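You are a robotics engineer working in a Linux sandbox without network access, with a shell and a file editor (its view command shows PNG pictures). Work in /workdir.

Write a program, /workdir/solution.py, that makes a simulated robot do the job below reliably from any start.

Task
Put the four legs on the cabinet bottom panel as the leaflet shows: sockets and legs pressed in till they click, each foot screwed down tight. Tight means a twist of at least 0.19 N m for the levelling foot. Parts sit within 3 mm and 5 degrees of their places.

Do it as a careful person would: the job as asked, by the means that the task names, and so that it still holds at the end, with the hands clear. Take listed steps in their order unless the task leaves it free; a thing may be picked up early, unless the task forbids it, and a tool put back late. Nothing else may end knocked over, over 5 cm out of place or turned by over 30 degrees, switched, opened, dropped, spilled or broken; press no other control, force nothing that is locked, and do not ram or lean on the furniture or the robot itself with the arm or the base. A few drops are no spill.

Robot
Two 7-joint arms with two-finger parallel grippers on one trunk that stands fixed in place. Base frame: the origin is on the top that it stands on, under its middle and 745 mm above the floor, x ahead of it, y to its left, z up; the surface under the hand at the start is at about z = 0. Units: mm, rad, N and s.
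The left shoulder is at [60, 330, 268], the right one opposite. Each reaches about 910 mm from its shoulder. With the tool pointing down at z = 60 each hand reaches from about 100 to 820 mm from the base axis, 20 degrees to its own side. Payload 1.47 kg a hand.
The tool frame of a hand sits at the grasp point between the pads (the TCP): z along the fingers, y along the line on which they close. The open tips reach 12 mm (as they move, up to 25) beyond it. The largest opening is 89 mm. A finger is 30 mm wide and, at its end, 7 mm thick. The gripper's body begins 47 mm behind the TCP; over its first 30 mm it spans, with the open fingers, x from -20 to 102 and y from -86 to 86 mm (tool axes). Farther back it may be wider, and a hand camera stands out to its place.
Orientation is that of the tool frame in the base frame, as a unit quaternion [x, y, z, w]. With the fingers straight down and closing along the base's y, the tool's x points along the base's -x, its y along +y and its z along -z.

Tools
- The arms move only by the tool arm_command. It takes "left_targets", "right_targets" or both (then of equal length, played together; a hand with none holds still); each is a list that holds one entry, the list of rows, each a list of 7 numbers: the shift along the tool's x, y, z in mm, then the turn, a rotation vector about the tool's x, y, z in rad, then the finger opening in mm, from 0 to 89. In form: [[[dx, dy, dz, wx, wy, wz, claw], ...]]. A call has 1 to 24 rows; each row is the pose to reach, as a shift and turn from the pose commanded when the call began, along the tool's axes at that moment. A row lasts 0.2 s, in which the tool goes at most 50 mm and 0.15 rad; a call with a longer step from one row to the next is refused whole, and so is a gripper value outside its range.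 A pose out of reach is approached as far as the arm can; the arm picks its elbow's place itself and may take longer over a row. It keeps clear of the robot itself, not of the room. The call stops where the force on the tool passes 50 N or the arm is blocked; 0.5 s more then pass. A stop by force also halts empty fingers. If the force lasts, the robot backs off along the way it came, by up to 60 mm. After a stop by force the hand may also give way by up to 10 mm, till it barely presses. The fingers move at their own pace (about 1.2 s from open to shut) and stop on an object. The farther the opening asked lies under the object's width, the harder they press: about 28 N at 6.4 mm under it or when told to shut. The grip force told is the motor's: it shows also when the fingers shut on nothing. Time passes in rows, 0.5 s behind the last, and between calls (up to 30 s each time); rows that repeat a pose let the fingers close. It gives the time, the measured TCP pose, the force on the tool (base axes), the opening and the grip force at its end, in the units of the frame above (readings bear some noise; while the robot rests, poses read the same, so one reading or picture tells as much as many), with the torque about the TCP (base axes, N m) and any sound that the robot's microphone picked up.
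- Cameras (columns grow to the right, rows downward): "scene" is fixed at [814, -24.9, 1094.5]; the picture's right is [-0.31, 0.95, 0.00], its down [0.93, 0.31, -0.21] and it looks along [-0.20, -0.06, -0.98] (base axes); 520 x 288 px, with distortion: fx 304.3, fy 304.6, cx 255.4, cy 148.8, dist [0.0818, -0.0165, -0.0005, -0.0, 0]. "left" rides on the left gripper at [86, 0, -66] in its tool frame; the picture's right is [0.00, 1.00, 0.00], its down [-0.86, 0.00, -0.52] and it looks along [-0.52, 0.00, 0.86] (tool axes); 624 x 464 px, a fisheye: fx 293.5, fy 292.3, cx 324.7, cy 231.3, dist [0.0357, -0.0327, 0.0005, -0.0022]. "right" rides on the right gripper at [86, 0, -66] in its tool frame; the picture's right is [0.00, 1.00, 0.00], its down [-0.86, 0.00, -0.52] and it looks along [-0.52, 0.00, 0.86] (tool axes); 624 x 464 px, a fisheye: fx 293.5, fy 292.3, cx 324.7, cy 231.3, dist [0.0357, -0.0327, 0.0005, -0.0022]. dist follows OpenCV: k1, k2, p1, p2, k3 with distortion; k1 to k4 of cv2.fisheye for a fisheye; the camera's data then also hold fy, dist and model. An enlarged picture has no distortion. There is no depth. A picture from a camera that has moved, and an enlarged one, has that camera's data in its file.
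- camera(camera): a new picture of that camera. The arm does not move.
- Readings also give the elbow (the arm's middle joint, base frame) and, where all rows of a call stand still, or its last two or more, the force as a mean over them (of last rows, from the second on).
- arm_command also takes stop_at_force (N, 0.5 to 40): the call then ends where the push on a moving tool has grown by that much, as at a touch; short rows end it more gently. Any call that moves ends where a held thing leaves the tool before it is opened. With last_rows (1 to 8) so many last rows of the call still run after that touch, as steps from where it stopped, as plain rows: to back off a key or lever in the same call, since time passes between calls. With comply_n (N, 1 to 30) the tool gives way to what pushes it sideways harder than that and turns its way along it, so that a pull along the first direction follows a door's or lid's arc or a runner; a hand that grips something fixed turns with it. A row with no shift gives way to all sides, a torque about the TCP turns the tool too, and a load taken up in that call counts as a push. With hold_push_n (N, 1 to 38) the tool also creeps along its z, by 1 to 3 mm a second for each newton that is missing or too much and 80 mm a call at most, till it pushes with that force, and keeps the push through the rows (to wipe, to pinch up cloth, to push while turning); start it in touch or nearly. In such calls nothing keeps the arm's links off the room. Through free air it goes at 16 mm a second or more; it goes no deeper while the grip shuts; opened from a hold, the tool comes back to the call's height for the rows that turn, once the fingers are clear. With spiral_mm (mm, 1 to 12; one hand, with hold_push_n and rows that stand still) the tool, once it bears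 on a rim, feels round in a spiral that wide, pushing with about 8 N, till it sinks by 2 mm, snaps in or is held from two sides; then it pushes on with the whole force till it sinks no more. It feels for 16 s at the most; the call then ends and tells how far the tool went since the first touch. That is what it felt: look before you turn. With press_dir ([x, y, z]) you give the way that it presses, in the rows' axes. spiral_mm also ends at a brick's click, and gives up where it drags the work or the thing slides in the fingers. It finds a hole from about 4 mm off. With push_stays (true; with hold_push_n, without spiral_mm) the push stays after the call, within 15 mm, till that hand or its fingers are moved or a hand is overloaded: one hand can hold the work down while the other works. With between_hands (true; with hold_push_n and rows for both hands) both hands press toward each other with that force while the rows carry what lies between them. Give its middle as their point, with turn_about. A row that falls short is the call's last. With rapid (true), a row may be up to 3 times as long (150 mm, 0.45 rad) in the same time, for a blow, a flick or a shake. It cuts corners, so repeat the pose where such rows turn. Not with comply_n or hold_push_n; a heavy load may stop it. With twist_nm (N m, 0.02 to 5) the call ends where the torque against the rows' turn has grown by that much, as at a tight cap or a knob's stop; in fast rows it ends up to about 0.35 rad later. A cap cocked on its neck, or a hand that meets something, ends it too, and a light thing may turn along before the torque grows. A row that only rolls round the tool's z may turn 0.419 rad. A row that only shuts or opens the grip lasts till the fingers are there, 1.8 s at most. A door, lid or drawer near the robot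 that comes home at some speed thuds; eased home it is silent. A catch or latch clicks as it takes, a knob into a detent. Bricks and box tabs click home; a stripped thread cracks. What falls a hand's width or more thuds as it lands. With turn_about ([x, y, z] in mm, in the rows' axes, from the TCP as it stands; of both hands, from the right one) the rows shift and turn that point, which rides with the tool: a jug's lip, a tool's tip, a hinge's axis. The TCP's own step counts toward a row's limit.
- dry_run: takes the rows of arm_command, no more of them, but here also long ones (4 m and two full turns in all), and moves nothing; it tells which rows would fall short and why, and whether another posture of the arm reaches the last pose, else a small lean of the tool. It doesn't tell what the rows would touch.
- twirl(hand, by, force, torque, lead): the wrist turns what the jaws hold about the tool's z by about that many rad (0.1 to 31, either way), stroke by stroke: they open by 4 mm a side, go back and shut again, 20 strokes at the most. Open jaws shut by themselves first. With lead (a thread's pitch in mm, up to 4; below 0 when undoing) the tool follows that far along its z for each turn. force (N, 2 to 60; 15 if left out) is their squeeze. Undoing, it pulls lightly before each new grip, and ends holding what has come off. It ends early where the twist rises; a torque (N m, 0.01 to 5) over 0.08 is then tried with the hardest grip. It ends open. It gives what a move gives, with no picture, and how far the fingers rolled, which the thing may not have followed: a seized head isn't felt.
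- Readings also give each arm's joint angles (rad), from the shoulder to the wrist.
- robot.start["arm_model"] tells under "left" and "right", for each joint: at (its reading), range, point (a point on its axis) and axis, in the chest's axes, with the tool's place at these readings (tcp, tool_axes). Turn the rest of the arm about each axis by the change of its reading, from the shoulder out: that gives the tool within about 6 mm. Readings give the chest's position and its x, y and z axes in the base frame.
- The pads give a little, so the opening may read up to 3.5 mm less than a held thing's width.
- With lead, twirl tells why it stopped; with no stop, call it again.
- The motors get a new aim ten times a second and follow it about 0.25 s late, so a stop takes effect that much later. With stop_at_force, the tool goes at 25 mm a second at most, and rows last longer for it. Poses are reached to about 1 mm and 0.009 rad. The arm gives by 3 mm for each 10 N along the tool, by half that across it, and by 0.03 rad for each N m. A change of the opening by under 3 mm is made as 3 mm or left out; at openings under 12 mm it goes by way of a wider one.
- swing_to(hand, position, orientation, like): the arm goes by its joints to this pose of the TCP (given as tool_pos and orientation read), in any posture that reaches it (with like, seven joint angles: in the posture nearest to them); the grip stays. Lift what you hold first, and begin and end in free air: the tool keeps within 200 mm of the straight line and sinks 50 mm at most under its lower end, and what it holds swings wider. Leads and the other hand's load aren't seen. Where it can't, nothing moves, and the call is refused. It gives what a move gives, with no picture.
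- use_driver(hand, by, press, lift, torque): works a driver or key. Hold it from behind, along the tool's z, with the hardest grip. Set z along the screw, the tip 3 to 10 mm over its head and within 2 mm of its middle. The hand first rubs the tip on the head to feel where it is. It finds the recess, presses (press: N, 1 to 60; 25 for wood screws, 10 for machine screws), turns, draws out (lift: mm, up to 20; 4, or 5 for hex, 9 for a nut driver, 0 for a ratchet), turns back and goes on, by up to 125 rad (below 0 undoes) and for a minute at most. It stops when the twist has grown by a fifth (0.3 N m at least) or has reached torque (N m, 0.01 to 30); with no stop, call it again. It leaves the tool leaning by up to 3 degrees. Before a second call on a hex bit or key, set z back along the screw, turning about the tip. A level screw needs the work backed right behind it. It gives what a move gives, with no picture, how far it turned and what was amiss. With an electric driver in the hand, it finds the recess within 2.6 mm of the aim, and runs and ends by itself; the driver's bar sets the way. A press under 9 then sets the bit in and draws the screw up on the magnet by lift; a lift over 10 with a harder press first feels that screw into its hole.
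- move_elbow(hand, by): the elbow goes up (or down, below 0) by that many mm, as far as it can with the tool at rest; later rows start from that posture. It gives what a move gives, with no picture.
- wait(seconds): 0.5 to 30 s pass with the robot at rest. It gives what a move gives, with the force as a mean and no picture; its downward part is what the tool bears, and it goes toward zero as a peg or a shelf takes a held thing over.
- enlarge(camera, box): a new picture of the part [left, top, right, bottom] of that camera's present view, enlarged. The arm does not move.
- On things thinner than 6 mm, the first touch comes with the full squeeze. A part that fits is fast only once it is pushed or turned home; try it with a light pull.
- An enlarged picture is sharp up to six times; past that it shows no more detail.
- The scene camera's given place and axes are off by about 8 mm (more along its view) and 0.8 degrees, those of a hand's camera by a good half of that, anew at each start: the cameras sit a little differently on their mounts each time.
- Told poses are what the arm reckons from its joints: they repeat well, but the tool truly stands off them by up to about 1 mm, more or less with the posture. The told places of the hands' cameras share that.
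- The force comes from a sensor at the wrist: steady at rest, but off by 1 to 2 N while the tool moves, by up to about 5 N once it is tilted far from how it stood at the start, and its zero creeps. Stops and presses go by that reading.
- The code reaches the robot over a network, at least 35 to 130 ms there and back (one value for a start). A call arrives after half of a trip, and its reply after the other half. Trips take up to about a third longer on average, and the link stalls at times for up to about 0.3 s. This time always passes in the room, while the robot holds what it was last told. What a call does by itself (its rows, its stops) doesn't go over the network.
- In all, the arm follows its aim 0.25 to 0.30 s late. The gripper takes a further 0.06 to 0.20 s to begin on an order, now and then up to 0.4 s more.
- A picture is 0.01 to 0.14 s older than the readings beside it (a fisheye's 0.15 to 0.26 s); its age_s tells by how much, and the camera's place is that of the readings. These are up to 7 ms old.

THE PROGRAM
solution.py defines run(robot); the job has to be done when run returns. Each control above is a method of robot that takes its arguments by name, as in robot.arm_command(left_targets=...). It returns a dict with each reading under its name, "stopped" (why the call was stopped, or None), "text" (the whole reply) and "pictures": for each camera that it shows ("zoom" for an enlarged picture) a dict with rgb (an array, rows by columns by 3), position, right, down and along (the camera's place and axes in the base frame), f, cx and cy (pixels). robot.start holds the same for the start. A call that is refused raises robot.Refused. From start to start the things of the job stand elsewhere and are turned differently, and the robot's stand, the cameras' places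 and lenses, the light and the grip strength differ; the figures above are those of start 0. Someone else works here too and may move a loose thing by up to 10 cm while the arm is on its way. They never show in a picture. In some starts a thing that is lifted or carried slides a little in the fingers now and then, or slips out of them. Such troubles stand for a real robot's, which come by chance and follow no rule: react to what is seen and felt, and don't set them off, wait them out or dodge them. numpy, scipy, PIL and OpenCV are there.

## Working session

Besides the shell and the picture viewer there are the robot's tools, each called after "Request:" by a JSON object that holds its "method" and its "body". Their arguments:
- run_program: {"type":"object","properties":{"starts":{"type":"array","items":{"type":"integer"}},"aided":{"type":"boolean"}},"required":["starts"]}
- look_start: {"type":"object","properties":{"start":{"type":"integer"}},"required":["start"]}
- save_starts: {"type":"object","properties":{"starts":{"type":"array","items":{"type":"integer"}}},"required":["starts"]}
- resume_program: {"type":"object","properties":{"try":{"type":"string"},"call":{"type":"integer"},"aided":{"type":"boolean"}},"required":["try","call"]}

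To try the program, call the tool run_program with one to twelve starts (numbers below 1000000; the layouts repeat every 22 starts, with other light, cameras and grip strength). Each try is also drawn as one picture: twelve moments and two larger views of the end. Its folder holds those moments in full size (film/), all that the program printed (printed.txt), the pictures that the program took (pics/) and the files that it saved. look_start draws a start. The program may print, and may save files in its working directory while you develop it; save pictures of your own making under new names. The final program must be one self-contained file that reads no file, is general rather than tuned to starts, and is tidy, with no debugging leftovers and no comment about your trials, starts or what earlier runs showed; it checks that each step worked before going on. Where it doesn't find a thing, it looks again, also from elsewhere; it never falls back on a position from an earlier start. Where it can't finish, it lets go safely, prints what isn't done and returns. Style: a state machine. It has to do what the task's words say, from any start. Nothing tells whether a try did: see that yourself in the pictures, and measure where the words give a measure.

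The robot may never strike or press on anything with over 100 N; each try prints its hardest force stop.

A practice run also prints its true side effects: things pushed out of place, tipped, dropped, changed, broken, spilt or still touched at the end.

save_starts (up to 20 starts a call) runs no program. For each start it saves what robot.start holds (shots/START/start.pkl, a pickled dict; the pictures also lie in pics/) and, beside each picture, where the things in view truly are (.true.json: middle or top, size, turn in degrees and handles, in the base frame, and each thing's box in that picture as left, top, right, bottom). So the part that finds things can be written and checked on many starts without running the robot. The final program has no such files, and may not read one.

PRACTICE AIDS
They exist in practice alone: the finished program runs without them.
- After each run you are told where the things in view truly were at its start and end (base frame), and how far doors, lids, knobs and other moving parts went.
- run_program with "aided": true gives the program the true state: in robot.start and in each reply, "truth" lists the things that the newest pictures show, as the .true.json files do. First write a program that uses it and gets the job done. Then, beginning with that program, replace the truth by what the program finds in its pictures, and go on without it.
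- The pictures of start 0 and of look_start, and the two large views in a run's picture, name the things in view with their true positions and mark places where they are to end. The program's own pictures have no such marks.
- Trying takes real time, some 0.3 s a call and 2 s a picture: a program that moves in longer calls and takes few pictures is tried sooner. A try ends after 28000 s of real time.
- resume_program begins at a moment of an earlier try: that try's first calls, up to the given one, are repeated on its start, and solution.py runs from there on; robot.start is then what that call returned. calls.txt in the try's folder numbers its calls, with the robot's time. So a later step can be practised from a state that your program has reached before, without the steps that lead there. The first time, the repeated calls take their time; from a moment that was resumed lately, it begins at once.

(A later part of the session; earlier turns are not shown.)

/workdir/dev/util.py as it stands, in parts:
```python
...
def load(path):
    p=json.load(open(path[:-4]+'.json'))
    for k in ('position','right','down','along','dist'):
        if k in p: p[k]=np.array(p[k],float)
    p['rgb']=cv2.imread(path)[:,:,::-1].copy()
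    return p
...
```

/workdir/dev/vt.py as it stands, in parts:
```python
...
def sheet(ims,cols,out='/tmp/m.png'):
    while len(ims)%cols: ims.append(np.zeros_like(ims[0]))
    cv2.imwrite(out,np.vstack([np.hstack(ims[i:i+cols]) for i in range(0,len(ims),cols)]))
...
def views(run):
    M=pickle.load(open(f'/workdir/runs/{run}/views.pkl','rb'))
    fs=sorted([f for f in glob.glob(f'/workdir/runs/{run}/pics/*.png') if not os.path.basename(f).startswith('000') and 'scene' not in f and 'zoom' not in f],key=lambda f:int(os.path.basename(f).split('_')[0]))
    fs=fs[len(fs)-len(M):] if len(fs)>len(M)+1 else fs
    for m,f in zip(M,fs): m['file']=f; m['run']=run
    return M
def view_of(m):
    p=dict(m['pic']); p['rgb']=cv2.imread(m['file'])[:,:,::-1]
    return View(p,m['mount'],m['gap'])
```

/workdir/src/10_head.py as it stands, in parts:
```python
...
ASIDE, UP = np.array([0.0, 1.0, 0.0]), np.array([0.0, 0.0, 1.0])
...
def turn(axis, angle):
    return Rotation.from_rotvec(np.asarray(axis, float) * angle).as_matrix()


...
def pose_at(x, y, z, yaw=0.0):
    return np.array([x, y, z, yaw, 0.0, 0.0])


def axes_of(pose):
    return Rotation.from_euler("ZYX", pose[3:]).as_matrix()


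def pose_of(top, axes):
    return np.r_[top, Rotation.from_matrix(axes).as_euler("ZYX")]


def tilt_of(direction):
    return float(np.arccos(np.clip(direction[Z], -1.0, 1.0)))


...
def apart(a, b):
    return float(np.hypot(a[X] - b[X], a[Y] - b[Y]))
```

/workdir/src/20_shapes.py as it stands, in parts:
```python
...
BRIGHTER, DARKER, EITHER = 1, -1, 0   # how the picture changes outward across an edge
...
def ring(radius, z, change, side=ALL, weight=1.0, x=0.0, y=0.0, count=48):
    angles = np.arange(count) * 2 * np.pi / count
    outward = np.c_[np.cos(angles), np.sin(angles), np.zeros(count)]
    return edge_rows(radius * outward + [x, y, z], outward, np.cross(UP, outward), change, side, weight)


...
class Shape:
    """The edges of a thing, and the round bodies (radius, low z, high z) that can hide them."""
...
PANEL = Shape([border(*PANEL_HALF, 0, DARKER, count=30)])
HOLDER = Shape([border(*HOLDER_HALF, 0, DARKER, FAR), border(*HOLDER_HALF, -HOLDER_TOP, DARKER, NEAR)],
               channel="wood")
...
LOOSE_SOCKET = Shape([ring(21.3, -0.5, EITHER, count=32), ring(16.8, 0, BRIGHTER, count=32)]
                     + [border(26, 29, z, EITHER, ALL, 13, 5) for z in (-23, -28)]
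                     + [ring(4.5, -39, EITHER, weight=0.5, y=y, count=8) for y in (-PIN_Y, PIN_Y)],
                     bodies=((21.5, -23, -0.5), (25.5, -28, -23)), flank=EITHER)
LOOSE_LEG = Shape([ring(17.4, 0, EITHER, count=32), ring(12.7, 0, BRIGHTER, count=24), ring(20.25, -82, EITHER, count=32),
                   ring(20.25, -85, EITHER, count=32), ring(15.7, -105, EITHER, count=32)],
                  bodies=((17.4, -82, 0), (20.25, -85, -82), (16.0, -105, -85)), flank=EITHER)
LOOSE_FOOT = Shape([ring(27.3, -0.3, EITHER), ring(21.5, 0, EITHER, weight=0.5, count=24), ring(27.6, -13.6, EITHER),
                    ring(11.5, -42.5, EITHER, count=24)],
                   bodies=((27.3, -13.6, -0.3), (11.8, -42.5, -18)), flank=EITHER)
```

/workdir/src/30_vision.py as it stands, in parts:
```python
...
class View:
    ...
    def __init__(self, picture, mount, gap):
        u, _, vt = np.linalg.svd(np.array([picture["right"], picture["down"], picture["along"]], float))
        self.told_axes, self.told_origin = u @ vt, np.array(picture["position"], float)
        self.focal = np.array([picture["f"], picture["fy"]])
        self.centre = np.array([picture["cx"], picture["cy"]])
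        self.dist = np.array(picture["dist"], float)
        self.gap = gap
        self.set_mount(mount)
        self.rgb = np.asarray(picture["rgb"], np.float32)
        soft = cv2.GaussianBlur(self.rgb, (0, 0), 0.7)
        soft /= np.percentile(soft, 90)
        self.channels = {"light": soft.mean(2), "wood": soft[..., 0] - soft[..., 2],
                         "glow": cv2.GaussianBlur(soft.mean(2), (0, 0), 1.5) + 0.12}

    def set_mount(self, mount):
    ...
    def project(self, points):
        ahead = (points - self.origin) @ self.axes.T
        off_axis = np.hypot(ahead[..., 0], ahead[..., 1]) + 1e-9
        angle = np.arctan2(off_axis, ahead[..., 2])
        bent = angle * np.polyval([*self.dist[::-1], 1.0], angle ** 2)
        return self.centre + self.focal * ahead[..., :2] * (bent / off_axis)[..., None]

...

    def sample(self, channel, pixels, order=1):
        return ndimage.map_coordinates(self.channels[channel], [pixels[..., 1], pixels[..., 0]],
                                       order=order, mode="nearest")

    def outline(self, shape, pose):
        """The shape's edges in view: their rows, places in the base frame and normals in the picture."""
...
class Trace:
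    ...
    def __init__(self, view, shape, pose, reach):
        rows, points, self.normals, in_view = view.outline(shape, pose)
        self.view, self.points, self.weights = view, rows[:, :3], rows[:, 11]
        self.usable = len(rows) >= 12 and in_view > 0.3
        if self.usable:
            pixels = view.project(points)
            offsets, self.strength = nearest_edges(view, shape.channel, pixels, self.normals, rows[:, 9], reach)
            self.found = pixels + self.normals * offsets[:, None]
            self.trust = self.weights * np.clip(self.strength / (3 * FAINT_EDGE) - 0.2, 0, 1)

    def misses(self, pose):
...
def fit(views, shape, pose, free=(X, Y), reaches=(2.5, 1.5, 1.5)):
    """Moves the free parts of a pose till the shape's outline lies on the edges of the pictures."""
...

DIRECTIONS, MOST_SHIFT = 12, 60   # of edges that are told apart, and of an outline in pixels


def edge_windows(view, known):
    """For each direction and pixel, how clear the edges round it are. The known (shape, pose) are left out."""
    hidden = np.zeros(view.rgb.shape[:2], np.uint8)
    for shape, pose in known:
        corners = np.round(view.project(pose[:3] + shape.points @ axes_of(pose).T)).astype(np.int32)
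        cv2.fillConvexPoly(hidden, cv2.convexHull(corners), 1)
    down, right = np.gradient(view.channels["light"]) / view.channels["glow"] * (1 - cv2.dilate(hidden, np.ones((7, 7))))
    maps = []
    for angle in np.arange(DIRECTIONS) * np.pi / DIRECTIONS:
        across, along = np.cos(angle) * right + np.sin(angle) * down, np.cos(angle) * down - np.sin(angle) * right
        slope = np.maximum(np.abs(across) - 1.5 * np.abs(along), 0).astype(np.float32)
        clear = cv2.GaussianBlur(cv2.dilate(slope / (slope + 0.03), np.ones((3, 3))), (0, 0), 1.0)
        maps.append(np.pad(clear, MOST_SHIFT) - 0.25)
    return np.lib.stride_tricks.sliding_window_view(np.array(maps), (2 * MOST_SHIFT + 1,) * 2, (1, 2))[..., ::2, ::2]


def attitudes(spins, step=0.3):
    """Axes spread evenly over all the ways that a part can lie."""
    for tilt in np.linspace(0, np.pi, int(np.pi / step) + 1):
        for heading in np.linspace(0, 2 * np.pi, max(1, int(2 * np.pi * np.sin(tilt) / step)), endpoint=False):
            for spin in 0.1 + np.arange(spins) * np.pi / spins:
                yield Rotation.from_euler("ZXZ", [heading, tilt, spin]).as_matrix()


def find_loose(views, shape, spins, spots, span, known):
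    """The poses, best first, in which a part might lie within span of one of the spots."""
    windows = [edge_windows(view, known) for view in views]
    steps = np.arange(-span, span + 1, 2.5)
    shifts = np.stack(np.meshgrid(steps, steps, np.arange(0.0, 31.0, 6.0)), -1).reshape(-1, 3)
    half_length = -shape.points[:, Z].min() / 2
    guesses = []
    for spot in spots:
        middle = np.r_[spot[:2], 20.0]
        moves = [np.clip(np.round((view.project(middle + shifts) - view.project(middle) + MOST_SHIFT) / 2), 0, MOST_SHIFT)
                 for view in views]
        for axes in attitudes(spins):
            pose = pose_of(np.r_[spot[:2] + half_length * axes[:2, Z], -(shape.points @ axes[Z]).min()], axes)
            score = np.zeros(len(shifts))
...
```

View /tmp/m.png

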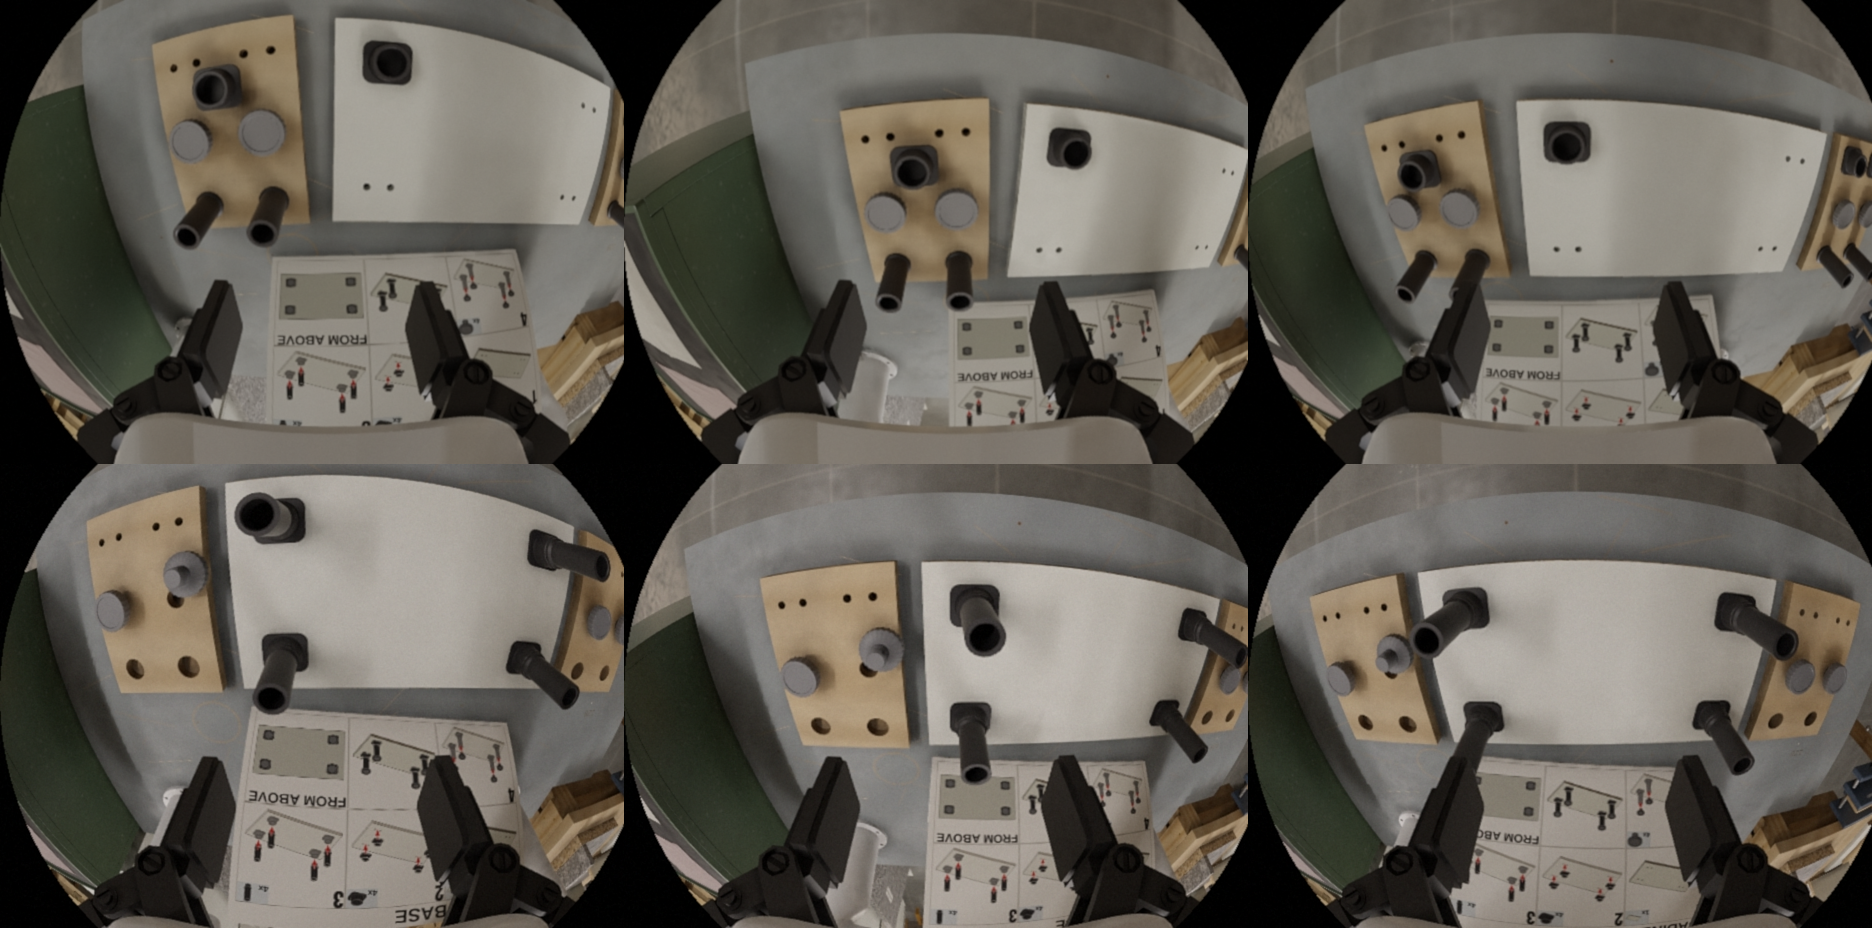

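View /workdir/runs/053_start25/film.png

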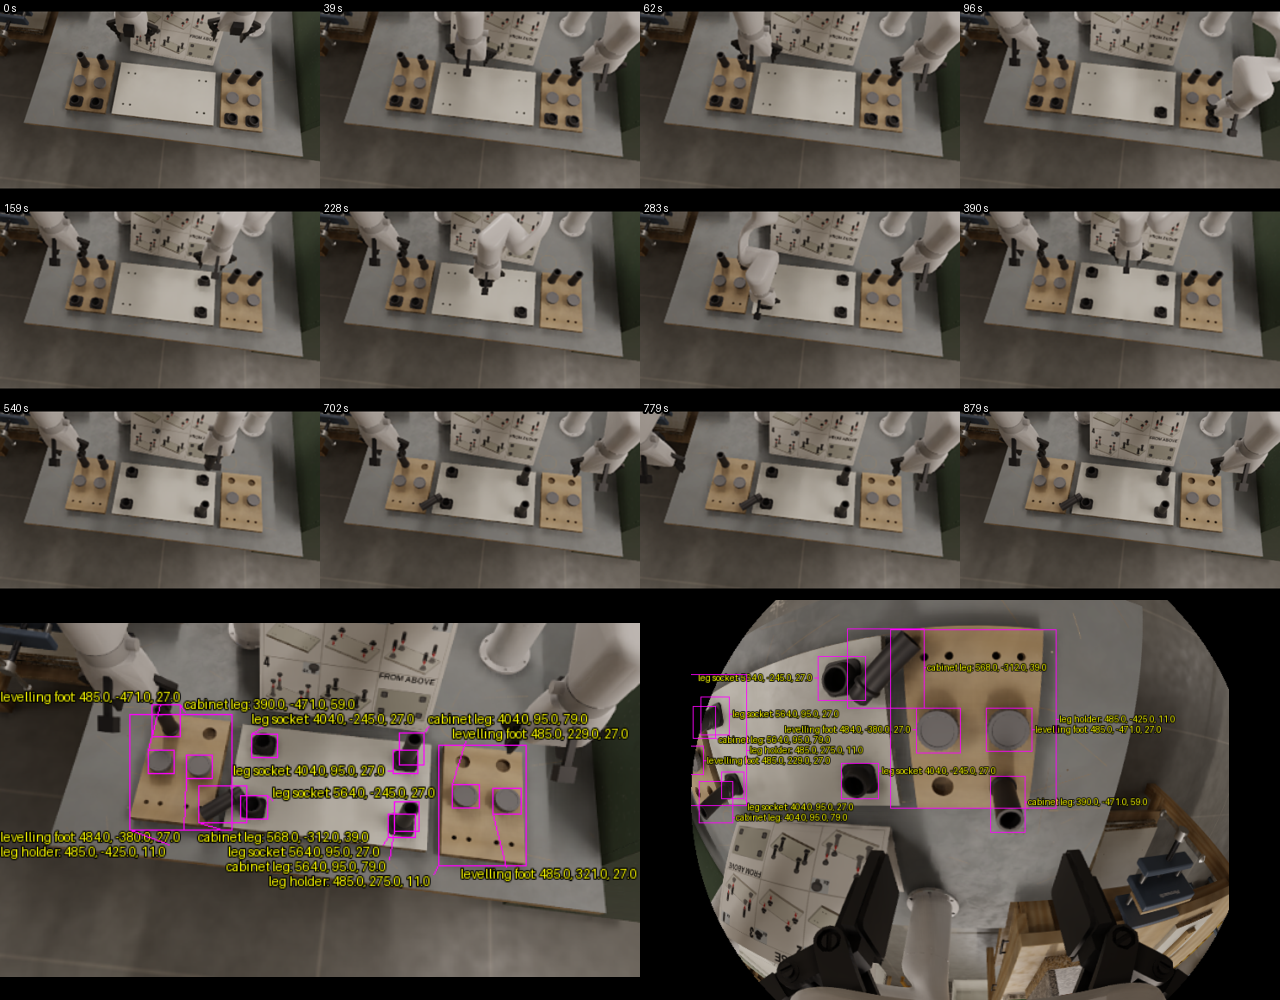

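```bash
cd /workdir; sed -n '/DROPPED the far right leg/,$p' runs/053_start25/log.txt | grep -E "^[A-Z]|loose|truly|way " | cut -c1-150 | uniq | head -50;  sed -n '/#541 /,/#552 /p' runs/053_start25/log.txt | cut -c1-260; python3 -c "
import pickle
s=pickle.load(open('shots/0/start.pkl','rb'))
print(s['arm_model']['right'])"
```

```text
DROPPED the far right leg 2 6
RECOVER the far right leg
FIND the far right leg
SEARCH the far right leg
     loose [ 568.19 -313.41   39.19] tilt 91 yaw 40 share 0.67 ev 162
     loose [ 499.77 -322.51    8.84] tilt 90 yaw -90 share 0.45 ev 66
     loose [ 341.21 -117.25   31.69] tilt 93 yaw 182 share 0.53 ev 65
     truly [('cabinet leg', [568.0, -312.0, 39.0], -139.0, 89)]
INSPECT the far right leg
     loose [ 568.43 -313.32   38.39] tilt 103 yaw 38 share 0.47 ev 62
     truly [('cabinet leg', [568.0, -312.0, 39.0], -139.0, 89)]
INSPECT the far right leg
     loose [ 524.09 -322.44   24.27] tilt 90 yaw -72 share 0.41 ev 49
     loose [ 492.1  -324.76   47.6 ] tilt 109 yaw 93 share 0.36 ev 23
     truly [('cabinet leg', [568.0, -312.0, 39.0], -139.0, 89)]
SEARCH the far right leg
     loose [332.99 -35.95  20.28] tilt 77 yaw 10 share 0.42 ev 53
     loose [304.24 -77.02  53.56] tilt 125 yaw -162 share 0.46 ev 47
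     loose [339.39 -71.06  29.84] tilt 104 yaw -172 share 0.40 ev 37
     truly [('cabinet leg', [568.0, -312.0, 39.0], -139.0, 89)]
INSPECT the far right leg
     loose [339.8  -24.32  29.93] tilt 108 yaw -170 share 0.45 ev 56
     loose [353.34 -59.45  51.01] tilt 74 yaw 171 share 0.35 ev 19
     loose [313.25 -58.31  54.43] tilt 125 yaw -47 share 0.34 ev 9
     truly [('cabinet leg', [568.0, -312.0, 39.0], -139.0, 89)]
INSPECT the far right leg
     loose [281.77 -78.2   20.73] tilt 92 yaw -7 share 0.50 ev 61
     loose [319.14 -55.37  62.25] tilt 108 yaw -22 share 0.35 ev 16
     truly [('cabinet leg', [568.0, -312.0, 39.0], -139.0, 89)]
SEARCH the far right leg
     loose [ 582.9  -325.54   28.97] tilt 67 yaw -131 share 0.55 ev 113
     loose [ 565.8  -499.34   17.36] tilt 94 yaw 89 share 0.54 ev 107
     loose [ 412.36 -378.76   62.55] tilt 38 yaw 95 share 0.21 ev -36
     truly [('cabinet leg', [568.0, -312.0, 39.0], -139.0, 89)]
INSPECT the far right leg
     loose [ 578.88 -330.41   34.63] tilt 70 yaw -150 share 0.49 ev 80
     truly [('cabinet leg', [568.0, -312.0, 39.0], -139.0, 89)]
INSPECT the far right leg
     loose [ 569.57 -499.08   19.83] tilt 92 yaw 90 share 0.41 ev 51
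     truly [('cabinet leg', [568.0, -312.0, 39.0], -139.0, 89)]
SEARCH the far right leg
     loose [567.64 201.96  20.5 ] tilt 95 yaw 89 share 0.42 ev 55
     loose [599.14 128.7   15.43] tilt 87 yaw 0 share 0.43 ev 53
     loose [563.56 138.02  11.17] tilt 95 yaw 89 share 0.39 ev 39
     truly [('cabinet leg', [568.0, -312.0, 39.0], -139.0, 89)]
INSPECT the far right leg
     loose [570.65 202.6   21.88] tilt 94 yaw 90 share 0.28 ev -8
     loose [592.87 177.76  56.71] tilt 166 yaw 54 share 0.15 ev -57
     truly [('cabinet leg', [568.0, -312.0, 39.0], -139.0, 89)]
INSPECT the far right leg
  #541 look 161 right 
     loose [ 571.14 -316.03   39.95] tilt 90 yaw 40 share 0.56 ev 101
     truly [('cabinet leg', [568.0, -312.0, 39.0], -139.0, 89)]
PICK_UP the far right leg
  #542 831.7 r n3 [ -0.28  -0.42 -70.     0.     0.     0.    55.  ]  -> [608.7, -392.2, 254.9] tilt[-2  4] F[0.7, -0.4, -0.4] T[0.05, 0.08, 0.0] g54.7 j7 -0.12 e[-0.11 0.26 0.00]  
  #543 832.7 r n2 [ -3.98 -35.71   0.05   0.     0.     0.    55.  ]  -> [604.2, -355.9, 255.1] tilt[-2  4] F[0.3, -0.1, -0.1] T[0.01, 0.04, 0.0] g54.7 j7 -0.05 e[-0.07 0.24 0.02]  
  #545 834.1 r n3 [ 0.    0.    0.    0.    0.    0.88 55.  ]  -> [604.2, -356.2, 255.1] tilt[-2  5] F[0.2, 0.0, -0.3] T[-0.01, 0.02, 0.0] g54.7 j7 0.82 e[0.00 0.24 -0.06]  
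  #546 837.2 r n7 [ 0.    0.    0.   -0.16 -0.7   0.06 55.  ]  -> [606.2, -351.7, 262.9] tilt[-411  332] F[0.9, 0.6, 0.3] T[-0.09, 0.1, 0.04] g54.7 j7 0.80 e[-0.16 0.79 -0.02] stopped in row 7 (right hand): the arm was blocked (upper arm on something outside);
SETBACK stopped in row 7 (right hand): the arm was blocked (upper arm on something outside); the commanded pose is now the measured one
RECOVER the far right leg
  #547 838.6 r n2 [ 0.   0.   0.   0.   0.   0.  70.7]  -> [605.7, -353.3, 262.5] tilt[-409  328] F[0.1, -0.2, -0.1] T[-0.01, 0.07, 0.01] g70.7 j7 0.80 e[-0.16 0.78 -0.02]  
  #548 839.8 r n5 [  0.   -0.  -45.    0.    0.    0.   70.7]  -> [615.5, -353.8, 282.5] tilt[-398  319] F[-0.2, -0.5, -0.4] T[0.04, 0.04, -0.04] g70.7 j7 0.85 e[-0.18 0.91 0.02] stopped in row 4 (right hand): the arm was blocked (upper arm on something outsid
SETBACK stopped in row 4 (right hand): the arm was blocked (upper arm on something outside); the commanded pose is now the measured one
RECOVER the far right leg
  #549 841.2 r n2 [ 0.   0.   0.   0.   0.   0.  86.7]  -> [615.5, -353.7, 282.8] tilt[-398  319] F[-0.1, -0.3, 0.0] T[-0.01, 0.03, -0.01] g86.7 j7 0.85 e[-0.18 0.91 0.02]  
  #550 842.2 r n5 [  0.    0.  -45.    0.    0.    0.   86.7]  -> [616.3, -351.5, 289.0] tilt[-392  315] F[0.3, -0.1, 0.1] T[-0.02, 0.09, 0.02] g86.7 j7 0.87 e[-0.18 0.97 0.03] stopped in row 2 (right hand): the arm was blocked (upper arm on something outside)
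SETBACK stopped in row 2 (right hand): the arm was blocked (upper arm on something outside); the commanded pose is now the measured one
RECOVER the far right leg
  #551 843.2 r n2 [ 0.  0.  0.  0.  0.  0. 89.]  -> [616.0, -351.0, 290.3] tilt[-392  315] F[0.3, -0.1, -0.1] T[-0.01, 0.1, 0.01] g86.7 j7 0.87 e[-0.18 0.97 0.03]  
  #552 844.2 r n4 [ -0.   0. -45.   0.   0.   0.  89.]  -> [616.0, -351.0, 290.4] tilt[-389  317] F[0.3, -0.4, -0.2] T[0.02, 0.1, 0.0] g86.7 j7 0.87 e[-0.18 0.97 0.03]  
{'at': [1.49191, -0.82868, -0.91385, 2.09789, -0.62588, 1.61967, -2.40419], 'range': [[-3.05433, 3.05433], [-2.02458, 2.05949], [-3.05433, 3.05433], [-0.05236, 3.15905], [-3.05433, 3.05433], [-1.65806, 3.10669], [-3.05433, 3.05433]], 'point': [[60.0, -330.0, 0.0], [60.0, -330.0, 0.0], [43.0, -545.3, 198.1], [86.1, -527.0, 221.7], [367.6, -332.7, 301.3], [367.6, -332.7, 301.3], [424.0, -281.7, 204.3]], 'axis': [[0.0, 0.0, 1.0], [-0.9969, 0.0788, 0.0], [-0.0581, -0.7347, 0.6759], [-0.5666, 0.5817, 0.5836], [0.7396, 0.6712, 0.0491], [-0.672, 0.7406, -0.0018], [0.0013, -0.0012, -1.0]], 'slides': [False, False, False, False, False, False, False], 'tcp': [424.2, -281.9, 54.5], 'tool_axes': [[-1.0, 0.0006, -0.0013], [0.0006, 1.0, -0.0012], [0.0013, -0.0012, -1.0]]}
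```

```bash
cd /workdir; python3 - <<'EOF'
def sub(path, old, new, count=1):
    s=open(path).read()
    assert s.count(old)>=1, (path, old)
    open(path,'w').write(s.replace(old,new,count))
p='src/30_vision.py'
sub(p,'''                         "glow": cv2.GaussianBlur(soft.mean(2), (0, 0), 1.5) + 0.12}
''','''                         "glow": cv2.GaussianBlur(soft.mean(2), (0, 0), 1.5) + 0.12,
                         "unknown": np.ones(soft.shape[:2], np.float32)}
''')
sub(p,'''    def sample(self, channel, pixels, order=1):''','''    def blank(self, shape, pose):
        """Leaves a known part, or the rim of a known board, out of all matching."""
        corners = np.round(self.project(pose[:3] + shape.points @ axes_of(pose).T)).astype(np.int32)
        if shape.bodies:
            lines = [cv2.convexHull(corners)]
            cv2.fillPoly(self.channels["unknown"], lines, 0)
        else:
            lines = np.split(corners, len(shape.parts))
        cv2.polylines(self.channels["unknown"], lines, True, 0, 4)

    def sample(self, channel, pixels, order=1):''')
sub(p,'''            self.found = pixels + self.normals * offsets[:, None]
''','''            self.found = pixels + self.normals * offsets[:, None]
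            self.strength *= view.sample("unknown", self.found)
''')
s=open(p).read()
i=s.index('DIRECTIONS, MOST_SHIFT')
s=s[:i]+'''DIRECTIONS, MOST_SHIFT = 12, 60   # of edges that are told apart, and of an outline in pixels
LEAFLET_X = 340.0                 # the table nearer than this is the leaflet's


def edge_windows(view):
    """For each direction and pixel, how clear the edges round it are."""
    down, right = np.gradient(view.channels["light"]) / view.channels["glow"] * view.channels["unknown"]
    maps = []
    for angle in np.arange(DIRECTIONS) * np.pi / DIRECTIONS:
        across, along = np.cos(angle) * right + np.sin(angle) * down, np.cos(angle) * down - np.sin(angle) * right
        slope = np.maximum(np.abs(across) - 1.5 * np.abs(along), 0).astype(np.float32)
        clear = cv2.GaussianBlur(cv2.dilate(slope / (slope + 0.03), np.ones((3, 3))), (0, 0), 1.0)
        maps.append(np.pad(clear, MOST_SHIFT) - 0.25)
    return np.lib.stride_tricks.sliding_window_view(np.array(maps), (2 * MOST_SHIFT + 1,) * 2, (1, 2))[..., ::2, ::2]


def attitudes(spins, step):
    """Axes spread evenly over all the ways that a part can lie."""
    for tilt in np.linspace(0, np.pi, 2 * round(np.pi / 2 / step) + 1):
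        for heading in np.linspace(0, 2 * np.pi, max(1, int(2 * np.pi * np.sin(tilt) / step)), endpoint=False):
            for spin in 0.1 + np.arange(spins) * np.pi / spins:
                yield Rotation.from_euler("ZXZ", [heading, tilt, spin]).as_matrix()


def middle_of(shape, pose):
    return pose[:3] + axes_of(pose)[:, Z] * shape.points[:, Z].min() / 2


def guess_loose(views, shape, spins, spots, span):
    """The rough poses, best first, in which a part might lie within span of one of the spots."""
    windows = [edge_windows(view) for view in views]
    steps = np.arange(-span, span + 1, 2.5)
    shifts = np.stack(np.meshgrid(steps, steps, np.arange(0.0, 31.0, 6.0)), -1).reshape(-1, 3)
    half_length = -shape.points[:, Z].min() / 2
    guesses = []
    for spot in spots:
        middle = np.r_[spot[:2], half_length]
        moves = [view.project(middle + shifts) - view.project(middle) for view in views]
        moves = np.clip(np.round((np.array(moves) + MOST_SHIFT) / 2), 0, MOST_SHIFT).astype(int)
        for axes in attitudes(spins, min(0.3, 10 / half_length)):
            pose = pose_of(np.r_[spot[:2] + half_length * axes[:2, Z], -(shape.points @ axes[Z]).min()], axes)
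            score = np.where(spot[X] + shifts[:, X] > LEAFLET_X, 0.0, -np.inf)
            for view, window, move in zip(views, windows, moves):
                rows, points, normals, _ = view.outline(shape, pose)
                u, v = np.round(view.project(points)).astype(int).T
                direction = np.round(np.arctan2(normals[:, 1], normals[:, 0]) * DIRECTIONS / np.pi).astype(int)
                score += np.tensordot(rows[:, 11], window[direction % DIRECTIONS, v, u], 1)[move[:, 1], move[:, 0]]
            guesses.append((score.max(), pose + np.r_[shifts[score.argmax()], 0, 0, 0]))
    chosen = []
    for _, pose in sorted(guesses, key=lambda guess: -guess[0]):
        if len(chosen) < 14 + 2 * len(spots) and sum(apart(pose, other) < 30 for other in chosen) < 10:
            chosen.append(pose)
    return chosen


def fit_loose(views, shape, guesses):
    """The matches, best first, to which rough poses of a fallen part lead."""
    matches = [fit(views, shape, pose, range(6), (4, 3, 2, 1.5)) for pose in guesses]
    return sorted((match for match in matches if middle_of(shape, match.pose)[X] > LEAFLET_X),
                  key=lambda match: -match.evidence)


'''
open(p,'w').write(s)
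sub('src/20_shapes.py','''LOOSE_LEG = Shape([ring(17.4, 0, EITHER, count=32), ring(12.7, 0, BRIGHTER, count=24), ring(20.25, -82, EITHER, count=32),
                   ring(20.25, -85, EITHER, count=32), ring(15.7, -105, EITHER, count=32)],
''','''LOOSE_LEG = Shape([ring(17.4, 0, EITHER, count=32), ring(12.7, 0, BRIGHTER, count=24),
                   ring(20.25, -82, EITHER, count=32), ring(20.25, -85, EITHER, count=32),
                   ring(15.7, -105, EITHER, count=32)],
''')
EOF
cat > /tmp/s3.py <<'EOF'
from multiprocessing import Pool
LOOSE=dict(socket=LOOSE_SOCKET,leg=LOOSE_LEG,foot=LOOSE_FOOT); LEN=dict(socket=39.,leg=105.,foot=42.5)
def tilt(pose): return np.degrees(tilt_of(axes_of(pose)[:,Z]))
jobs=[]
for r in sys.argv[1:]:
    M=views(r); seen={}
    i=0
    while i<len(M):
        m=M[i]
        if m['state']=='search':
            key=(m['task'],round(m['position'][1]/30))
            if key not in seen: jobs.append((r,i)); seen[key]=1
            i+=3
        else: i+=1
def one(job):
    r,i=job; M=views(r)[i:i+3]; V=[view_of(m) for m in M]; k=M[0]['task'].split()[-1]
    T={(t[0],tuple(t[1])):t for m in M for t in m['truth']}.values()
    boards=[t for t in T if t[0].split()[-1] in('holder','panel')]
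    def regular(t):
        for b in boards:
            l=(np.array(t[1])-b[1])@turn(UP,np.radians(b[2]-90)); kk=t[0].split()[-1]
            if 'panel' in b[0] and np.abs(np.abs(l[:2])-[80,170]).max()<4 and t[3]<3: return True
            if 'holder' in b[0] and np.abs([l[0]-dict(socket=95,leg=-95,foot=0)[kk],abs(l[1])-46]).max()<4 and t[3]<3: return True
    lost=[]
    for t in T:
        kk=t[0].split()[-1]
        if kk in LOOSE:
            if regular(t):
                for v in V: v.blank(LOOSE[kk],pose_at(t[1][0],t[1][1],t[1][2]+LEN[kk]/2,np.radians(t[2]-90)))
            else: lost.append(t)
        elif t in boards:
            for v in V: v.blank(PANEL if kk=='panel' else HOLDER,pose_at(t[1][0],t[1][1],18 if kk=='panel' else 22,np.radians(t[2]-90)))
    y=np.clip((M[1]['position'][1]+M[2]['position'][1])/2,-700,700); t0=time.time()
    tiles=[np.array([x,y+dy]) for x in (385.,485.,585.,685.) for dy in (-50.,50.)]
    ms=fit_loose(V,LOOSE[k],guess_loose(V,LOOSE[k],6 if k=='socket' else 1,tiles,50))
    out=[];shown=[]
    for m in ms:
        c=middle_of(LOOSE[k],m.pose)
        if len(shown)<2 and all(apart(c,o)>40 for o in shown):
            shown.append(c); good=any(np.linalg.norm(c-t[1])<5 and abs(tilt(m.pose)-t[3])<8 for t in lost)
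            out.append('%s %s t%.0f sh %.2f ev %.0f'%('TRUE' if good else 'no',c.round(),tilt(m.pose),m.share,m.evidence))
    if job==jobs[0]: sheet([(v.rgb*(.3+.7*v.channels['unknown'][...,None])).astype(np.uint8)[:,:,::-1] for v in V],3)
    return f"{r[-2:]} {k} y={y:.0f} {[(t[1],t[3]) for t in lost if abs(t[1][1]-y)<130]} {' | '.join(out)} {time.time()-t0:.0f}s"
with Pool(2) as P:
    for o in P.imap(one,jobs): print(o,flush=True)
EOF
OMP_NUM_THREADS=1 dev/py.sh /tmp/s3.py 053_start22 053_start23 053_start24 053_start25
```

```text
22 socket y=45 [([417.0, 101.0, 37.0], 26)] TRUE [419. 103.  36.] t27 sh 0.75 ev 189 | no [713. -16.  48.] t99 sh 0.60 ev 71 33s
22 leg y=-195 [([629.0, -220.0, 39.0], 117)] TRUE [ 630. -220.   38.] t117 sh 0.57 ev 109 | no [ 362. -127.   86.] t34 sh 0.35 ev 14 18s
22 leg y=-10 [([488.0, -38.0, 37.0], 92)] TRUE [490. -36.  36.] t91 sh 0.83 ev 219 17s
23 socket y=-33 [([568.0, 36.0, 38.0], 0)] no [568.  37.  33.] t2 sh 0.77 ev 213 | no [ 349. -104.   45.] t52 sh 0.32 ev 4 29s
23 socket y=66 [([540.0, 190.0, 42.0], 0)] no [541. 166.  36.] t56 sh 0.36 ev 27 | no [715.  82.  38.] t96 sh 0.36 ev 15 37s
23 socket y=-87 [] no [ 360. -125.   77.] t128 sh 0.25 ev -17 | no [347. -83.  54.] t55 sh 0.22 ev -30 31s
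23 socket y=-262 [] no [ 358. -220.   76.] t48 sh 0.52 ev 65 | no [ 713. -331.   48.] t98 sh 0.35 ev 12 32s
23 socket y=-288 [] no [ 350. -214.   66.] t51 sh 0.50 ev 49 | no [ 712. -352.   49.] t99 sh 0.47 ev 41 33s
23 socket y=-487 [] no [ 671. -503.   66.] t81 sh 0.43 ev 38 | no [ 713. -469.   45.] t99 sh 0.43 ev 35 33s
23 socket y=-58 [] no [ 362. -123.   70.] t54 sh 0.30 ev 0 | no [340.  44.  60.] t51 sh 0.26 ev -9 24s
23 socket y=-9 [] no [720. -36.   0.] t100 sh 0.46 ev 28 | no [340. -92.  52.] t124 sh 0.34 ev 10 24s
24 leg y=121 [([437.0, 178.0, 40.0], 95)] TRUE [437. 179.  39.] t95 sh 0.64 ev 148 | no [427. 226.  40.] t127 sh 0.33 ev 13 14s
24 foot y=45 [] no [717.  44.  34.] t99 sh 0.57 ev 44 | no [717. -13.  28.] t99 sh 0.57 ev 44 6s
24 foot y=-156 [] no [ 350. -170.   58.] t54 sh 0.49 ev 61 | no [ 716. -229.   40.] t98 sh 0.62 ev 55 5s
24 foot y=-214 [] no [ 715. -273.   39.] t98 sh 0.69 ev 84 | no [ 341. -176.   51.] t54 sh 0.54 ev 74 5s
24 foot y=-414 [] no [ 716. -460.   31.] t98 sh 0.64 ev 66 | no [ 716. -412.   38.] t98 sh 0.64 ev 65 6s
24 foot y=-3 [] no [719. -47.  21.] t99 sh 0.67 ev 42 | no [718.  43.  24.] t99 sh 0.53 ev 40 7s
24 foot y=-614 [] no [ 441. -712.   20.] t74 sh 0.59 ev 90 | no [ 371. -714.   43.] t128 sh 0.74 ev 87 5s
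24 foot y=-577 [] no [ 401. -679.   59.] t114 sh 0.53 ev 62 | no [ 349. -678.   50.] t70 sh 0.56 ev 57 5s
24 foot y=-521 [] no [ 715. -583.   38.] t98 sh 0.68 ev 82 | no [ 671. -619.   50.] t82 sh 0.63 ev 72 6s
25 socket y=45 [([415.0, 100.0, 37.0], 26)] TRUE [416. 100.  36.] t27 sh 0.67 ev 154 | no [341.  36.  50.] t52 sh 0.29 ev -3 27s
25 leg y=112 [([407.0, 209.0, 75.0], 0)] TRUE [407. 211.  73.] t0 sh 0.65 ev 124 15s
25 leg y=-58 [] no [343.  38.  76.] t123 sh 0.34 ev 15 | no [342. -60.  79.] t45 sh 0.29 ev -5 15s
25 leg y=312 [([407.0, 209.0, 75.0], 0)] TRUE [407. 210.  74.] t0 sh 0.57 ev 97 | no [360. 213.  43.] t101 sh 0.33 ev 13 14s
25 leg y=-126 [([484.0, -76.0, 71.0], 0)] TRUE [484. -77.  69.] t0 sh 0.84 ev 239 13s
25 leg y=-219 [([568.0, -312.0, 39.0], 89)] TRUE [ 568. -313.   38.] t87 sh 0.57 ev 128 16s
25 leg y=-6 [] no [707. -95.  77.] t124 sh 0.49 ev 26 | no [348.  24.  78.] t125 sh 0.25 ev -20 15s
25 leg y=-419 [([568.0, -312.0, 39.0], 89)] no [ 572. -316.   38.] t84 sh 0.43 ev 65 | no [ 341. -368.   16.] t78 sh 0.23 ev -29 15s
25 leg y=181 [] no [706.  83.  82.] t112 sh 0.46 ev 38 | no [341. 122.  83.] t22 sh 0.31 ev 2 14s
25 leg y=-618 [] no [ 345. -704.   51.] t66 sh 0.59 ev 90 | no [ 384. -714.   83.] t32 sh 0.47 ev 51 17s
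25 leg y=-473 [] no [ 707. -481.   69.] t58 sh 0.55 ev 54 | no [ 705. -546.   76.] t121 sh 0.53 ev 54 14s
25 leg y=-273 [([568.0, -312.0, 39.0], 89)] TRUE [ 568. -313.   39.] t91 sh 0.62 ev 142 | no [ 341. -228.   76.] t120 sh 0.54 ev 81 24s
25 leg y=-306 [([568.0, -312.0, 39.0], 89)] TRUE [ 568. -313.   39.] t91 sh 0.53 ev 95 | no [ 349. -263.   91.] t36 sh 0.54 ev 63 15s
```

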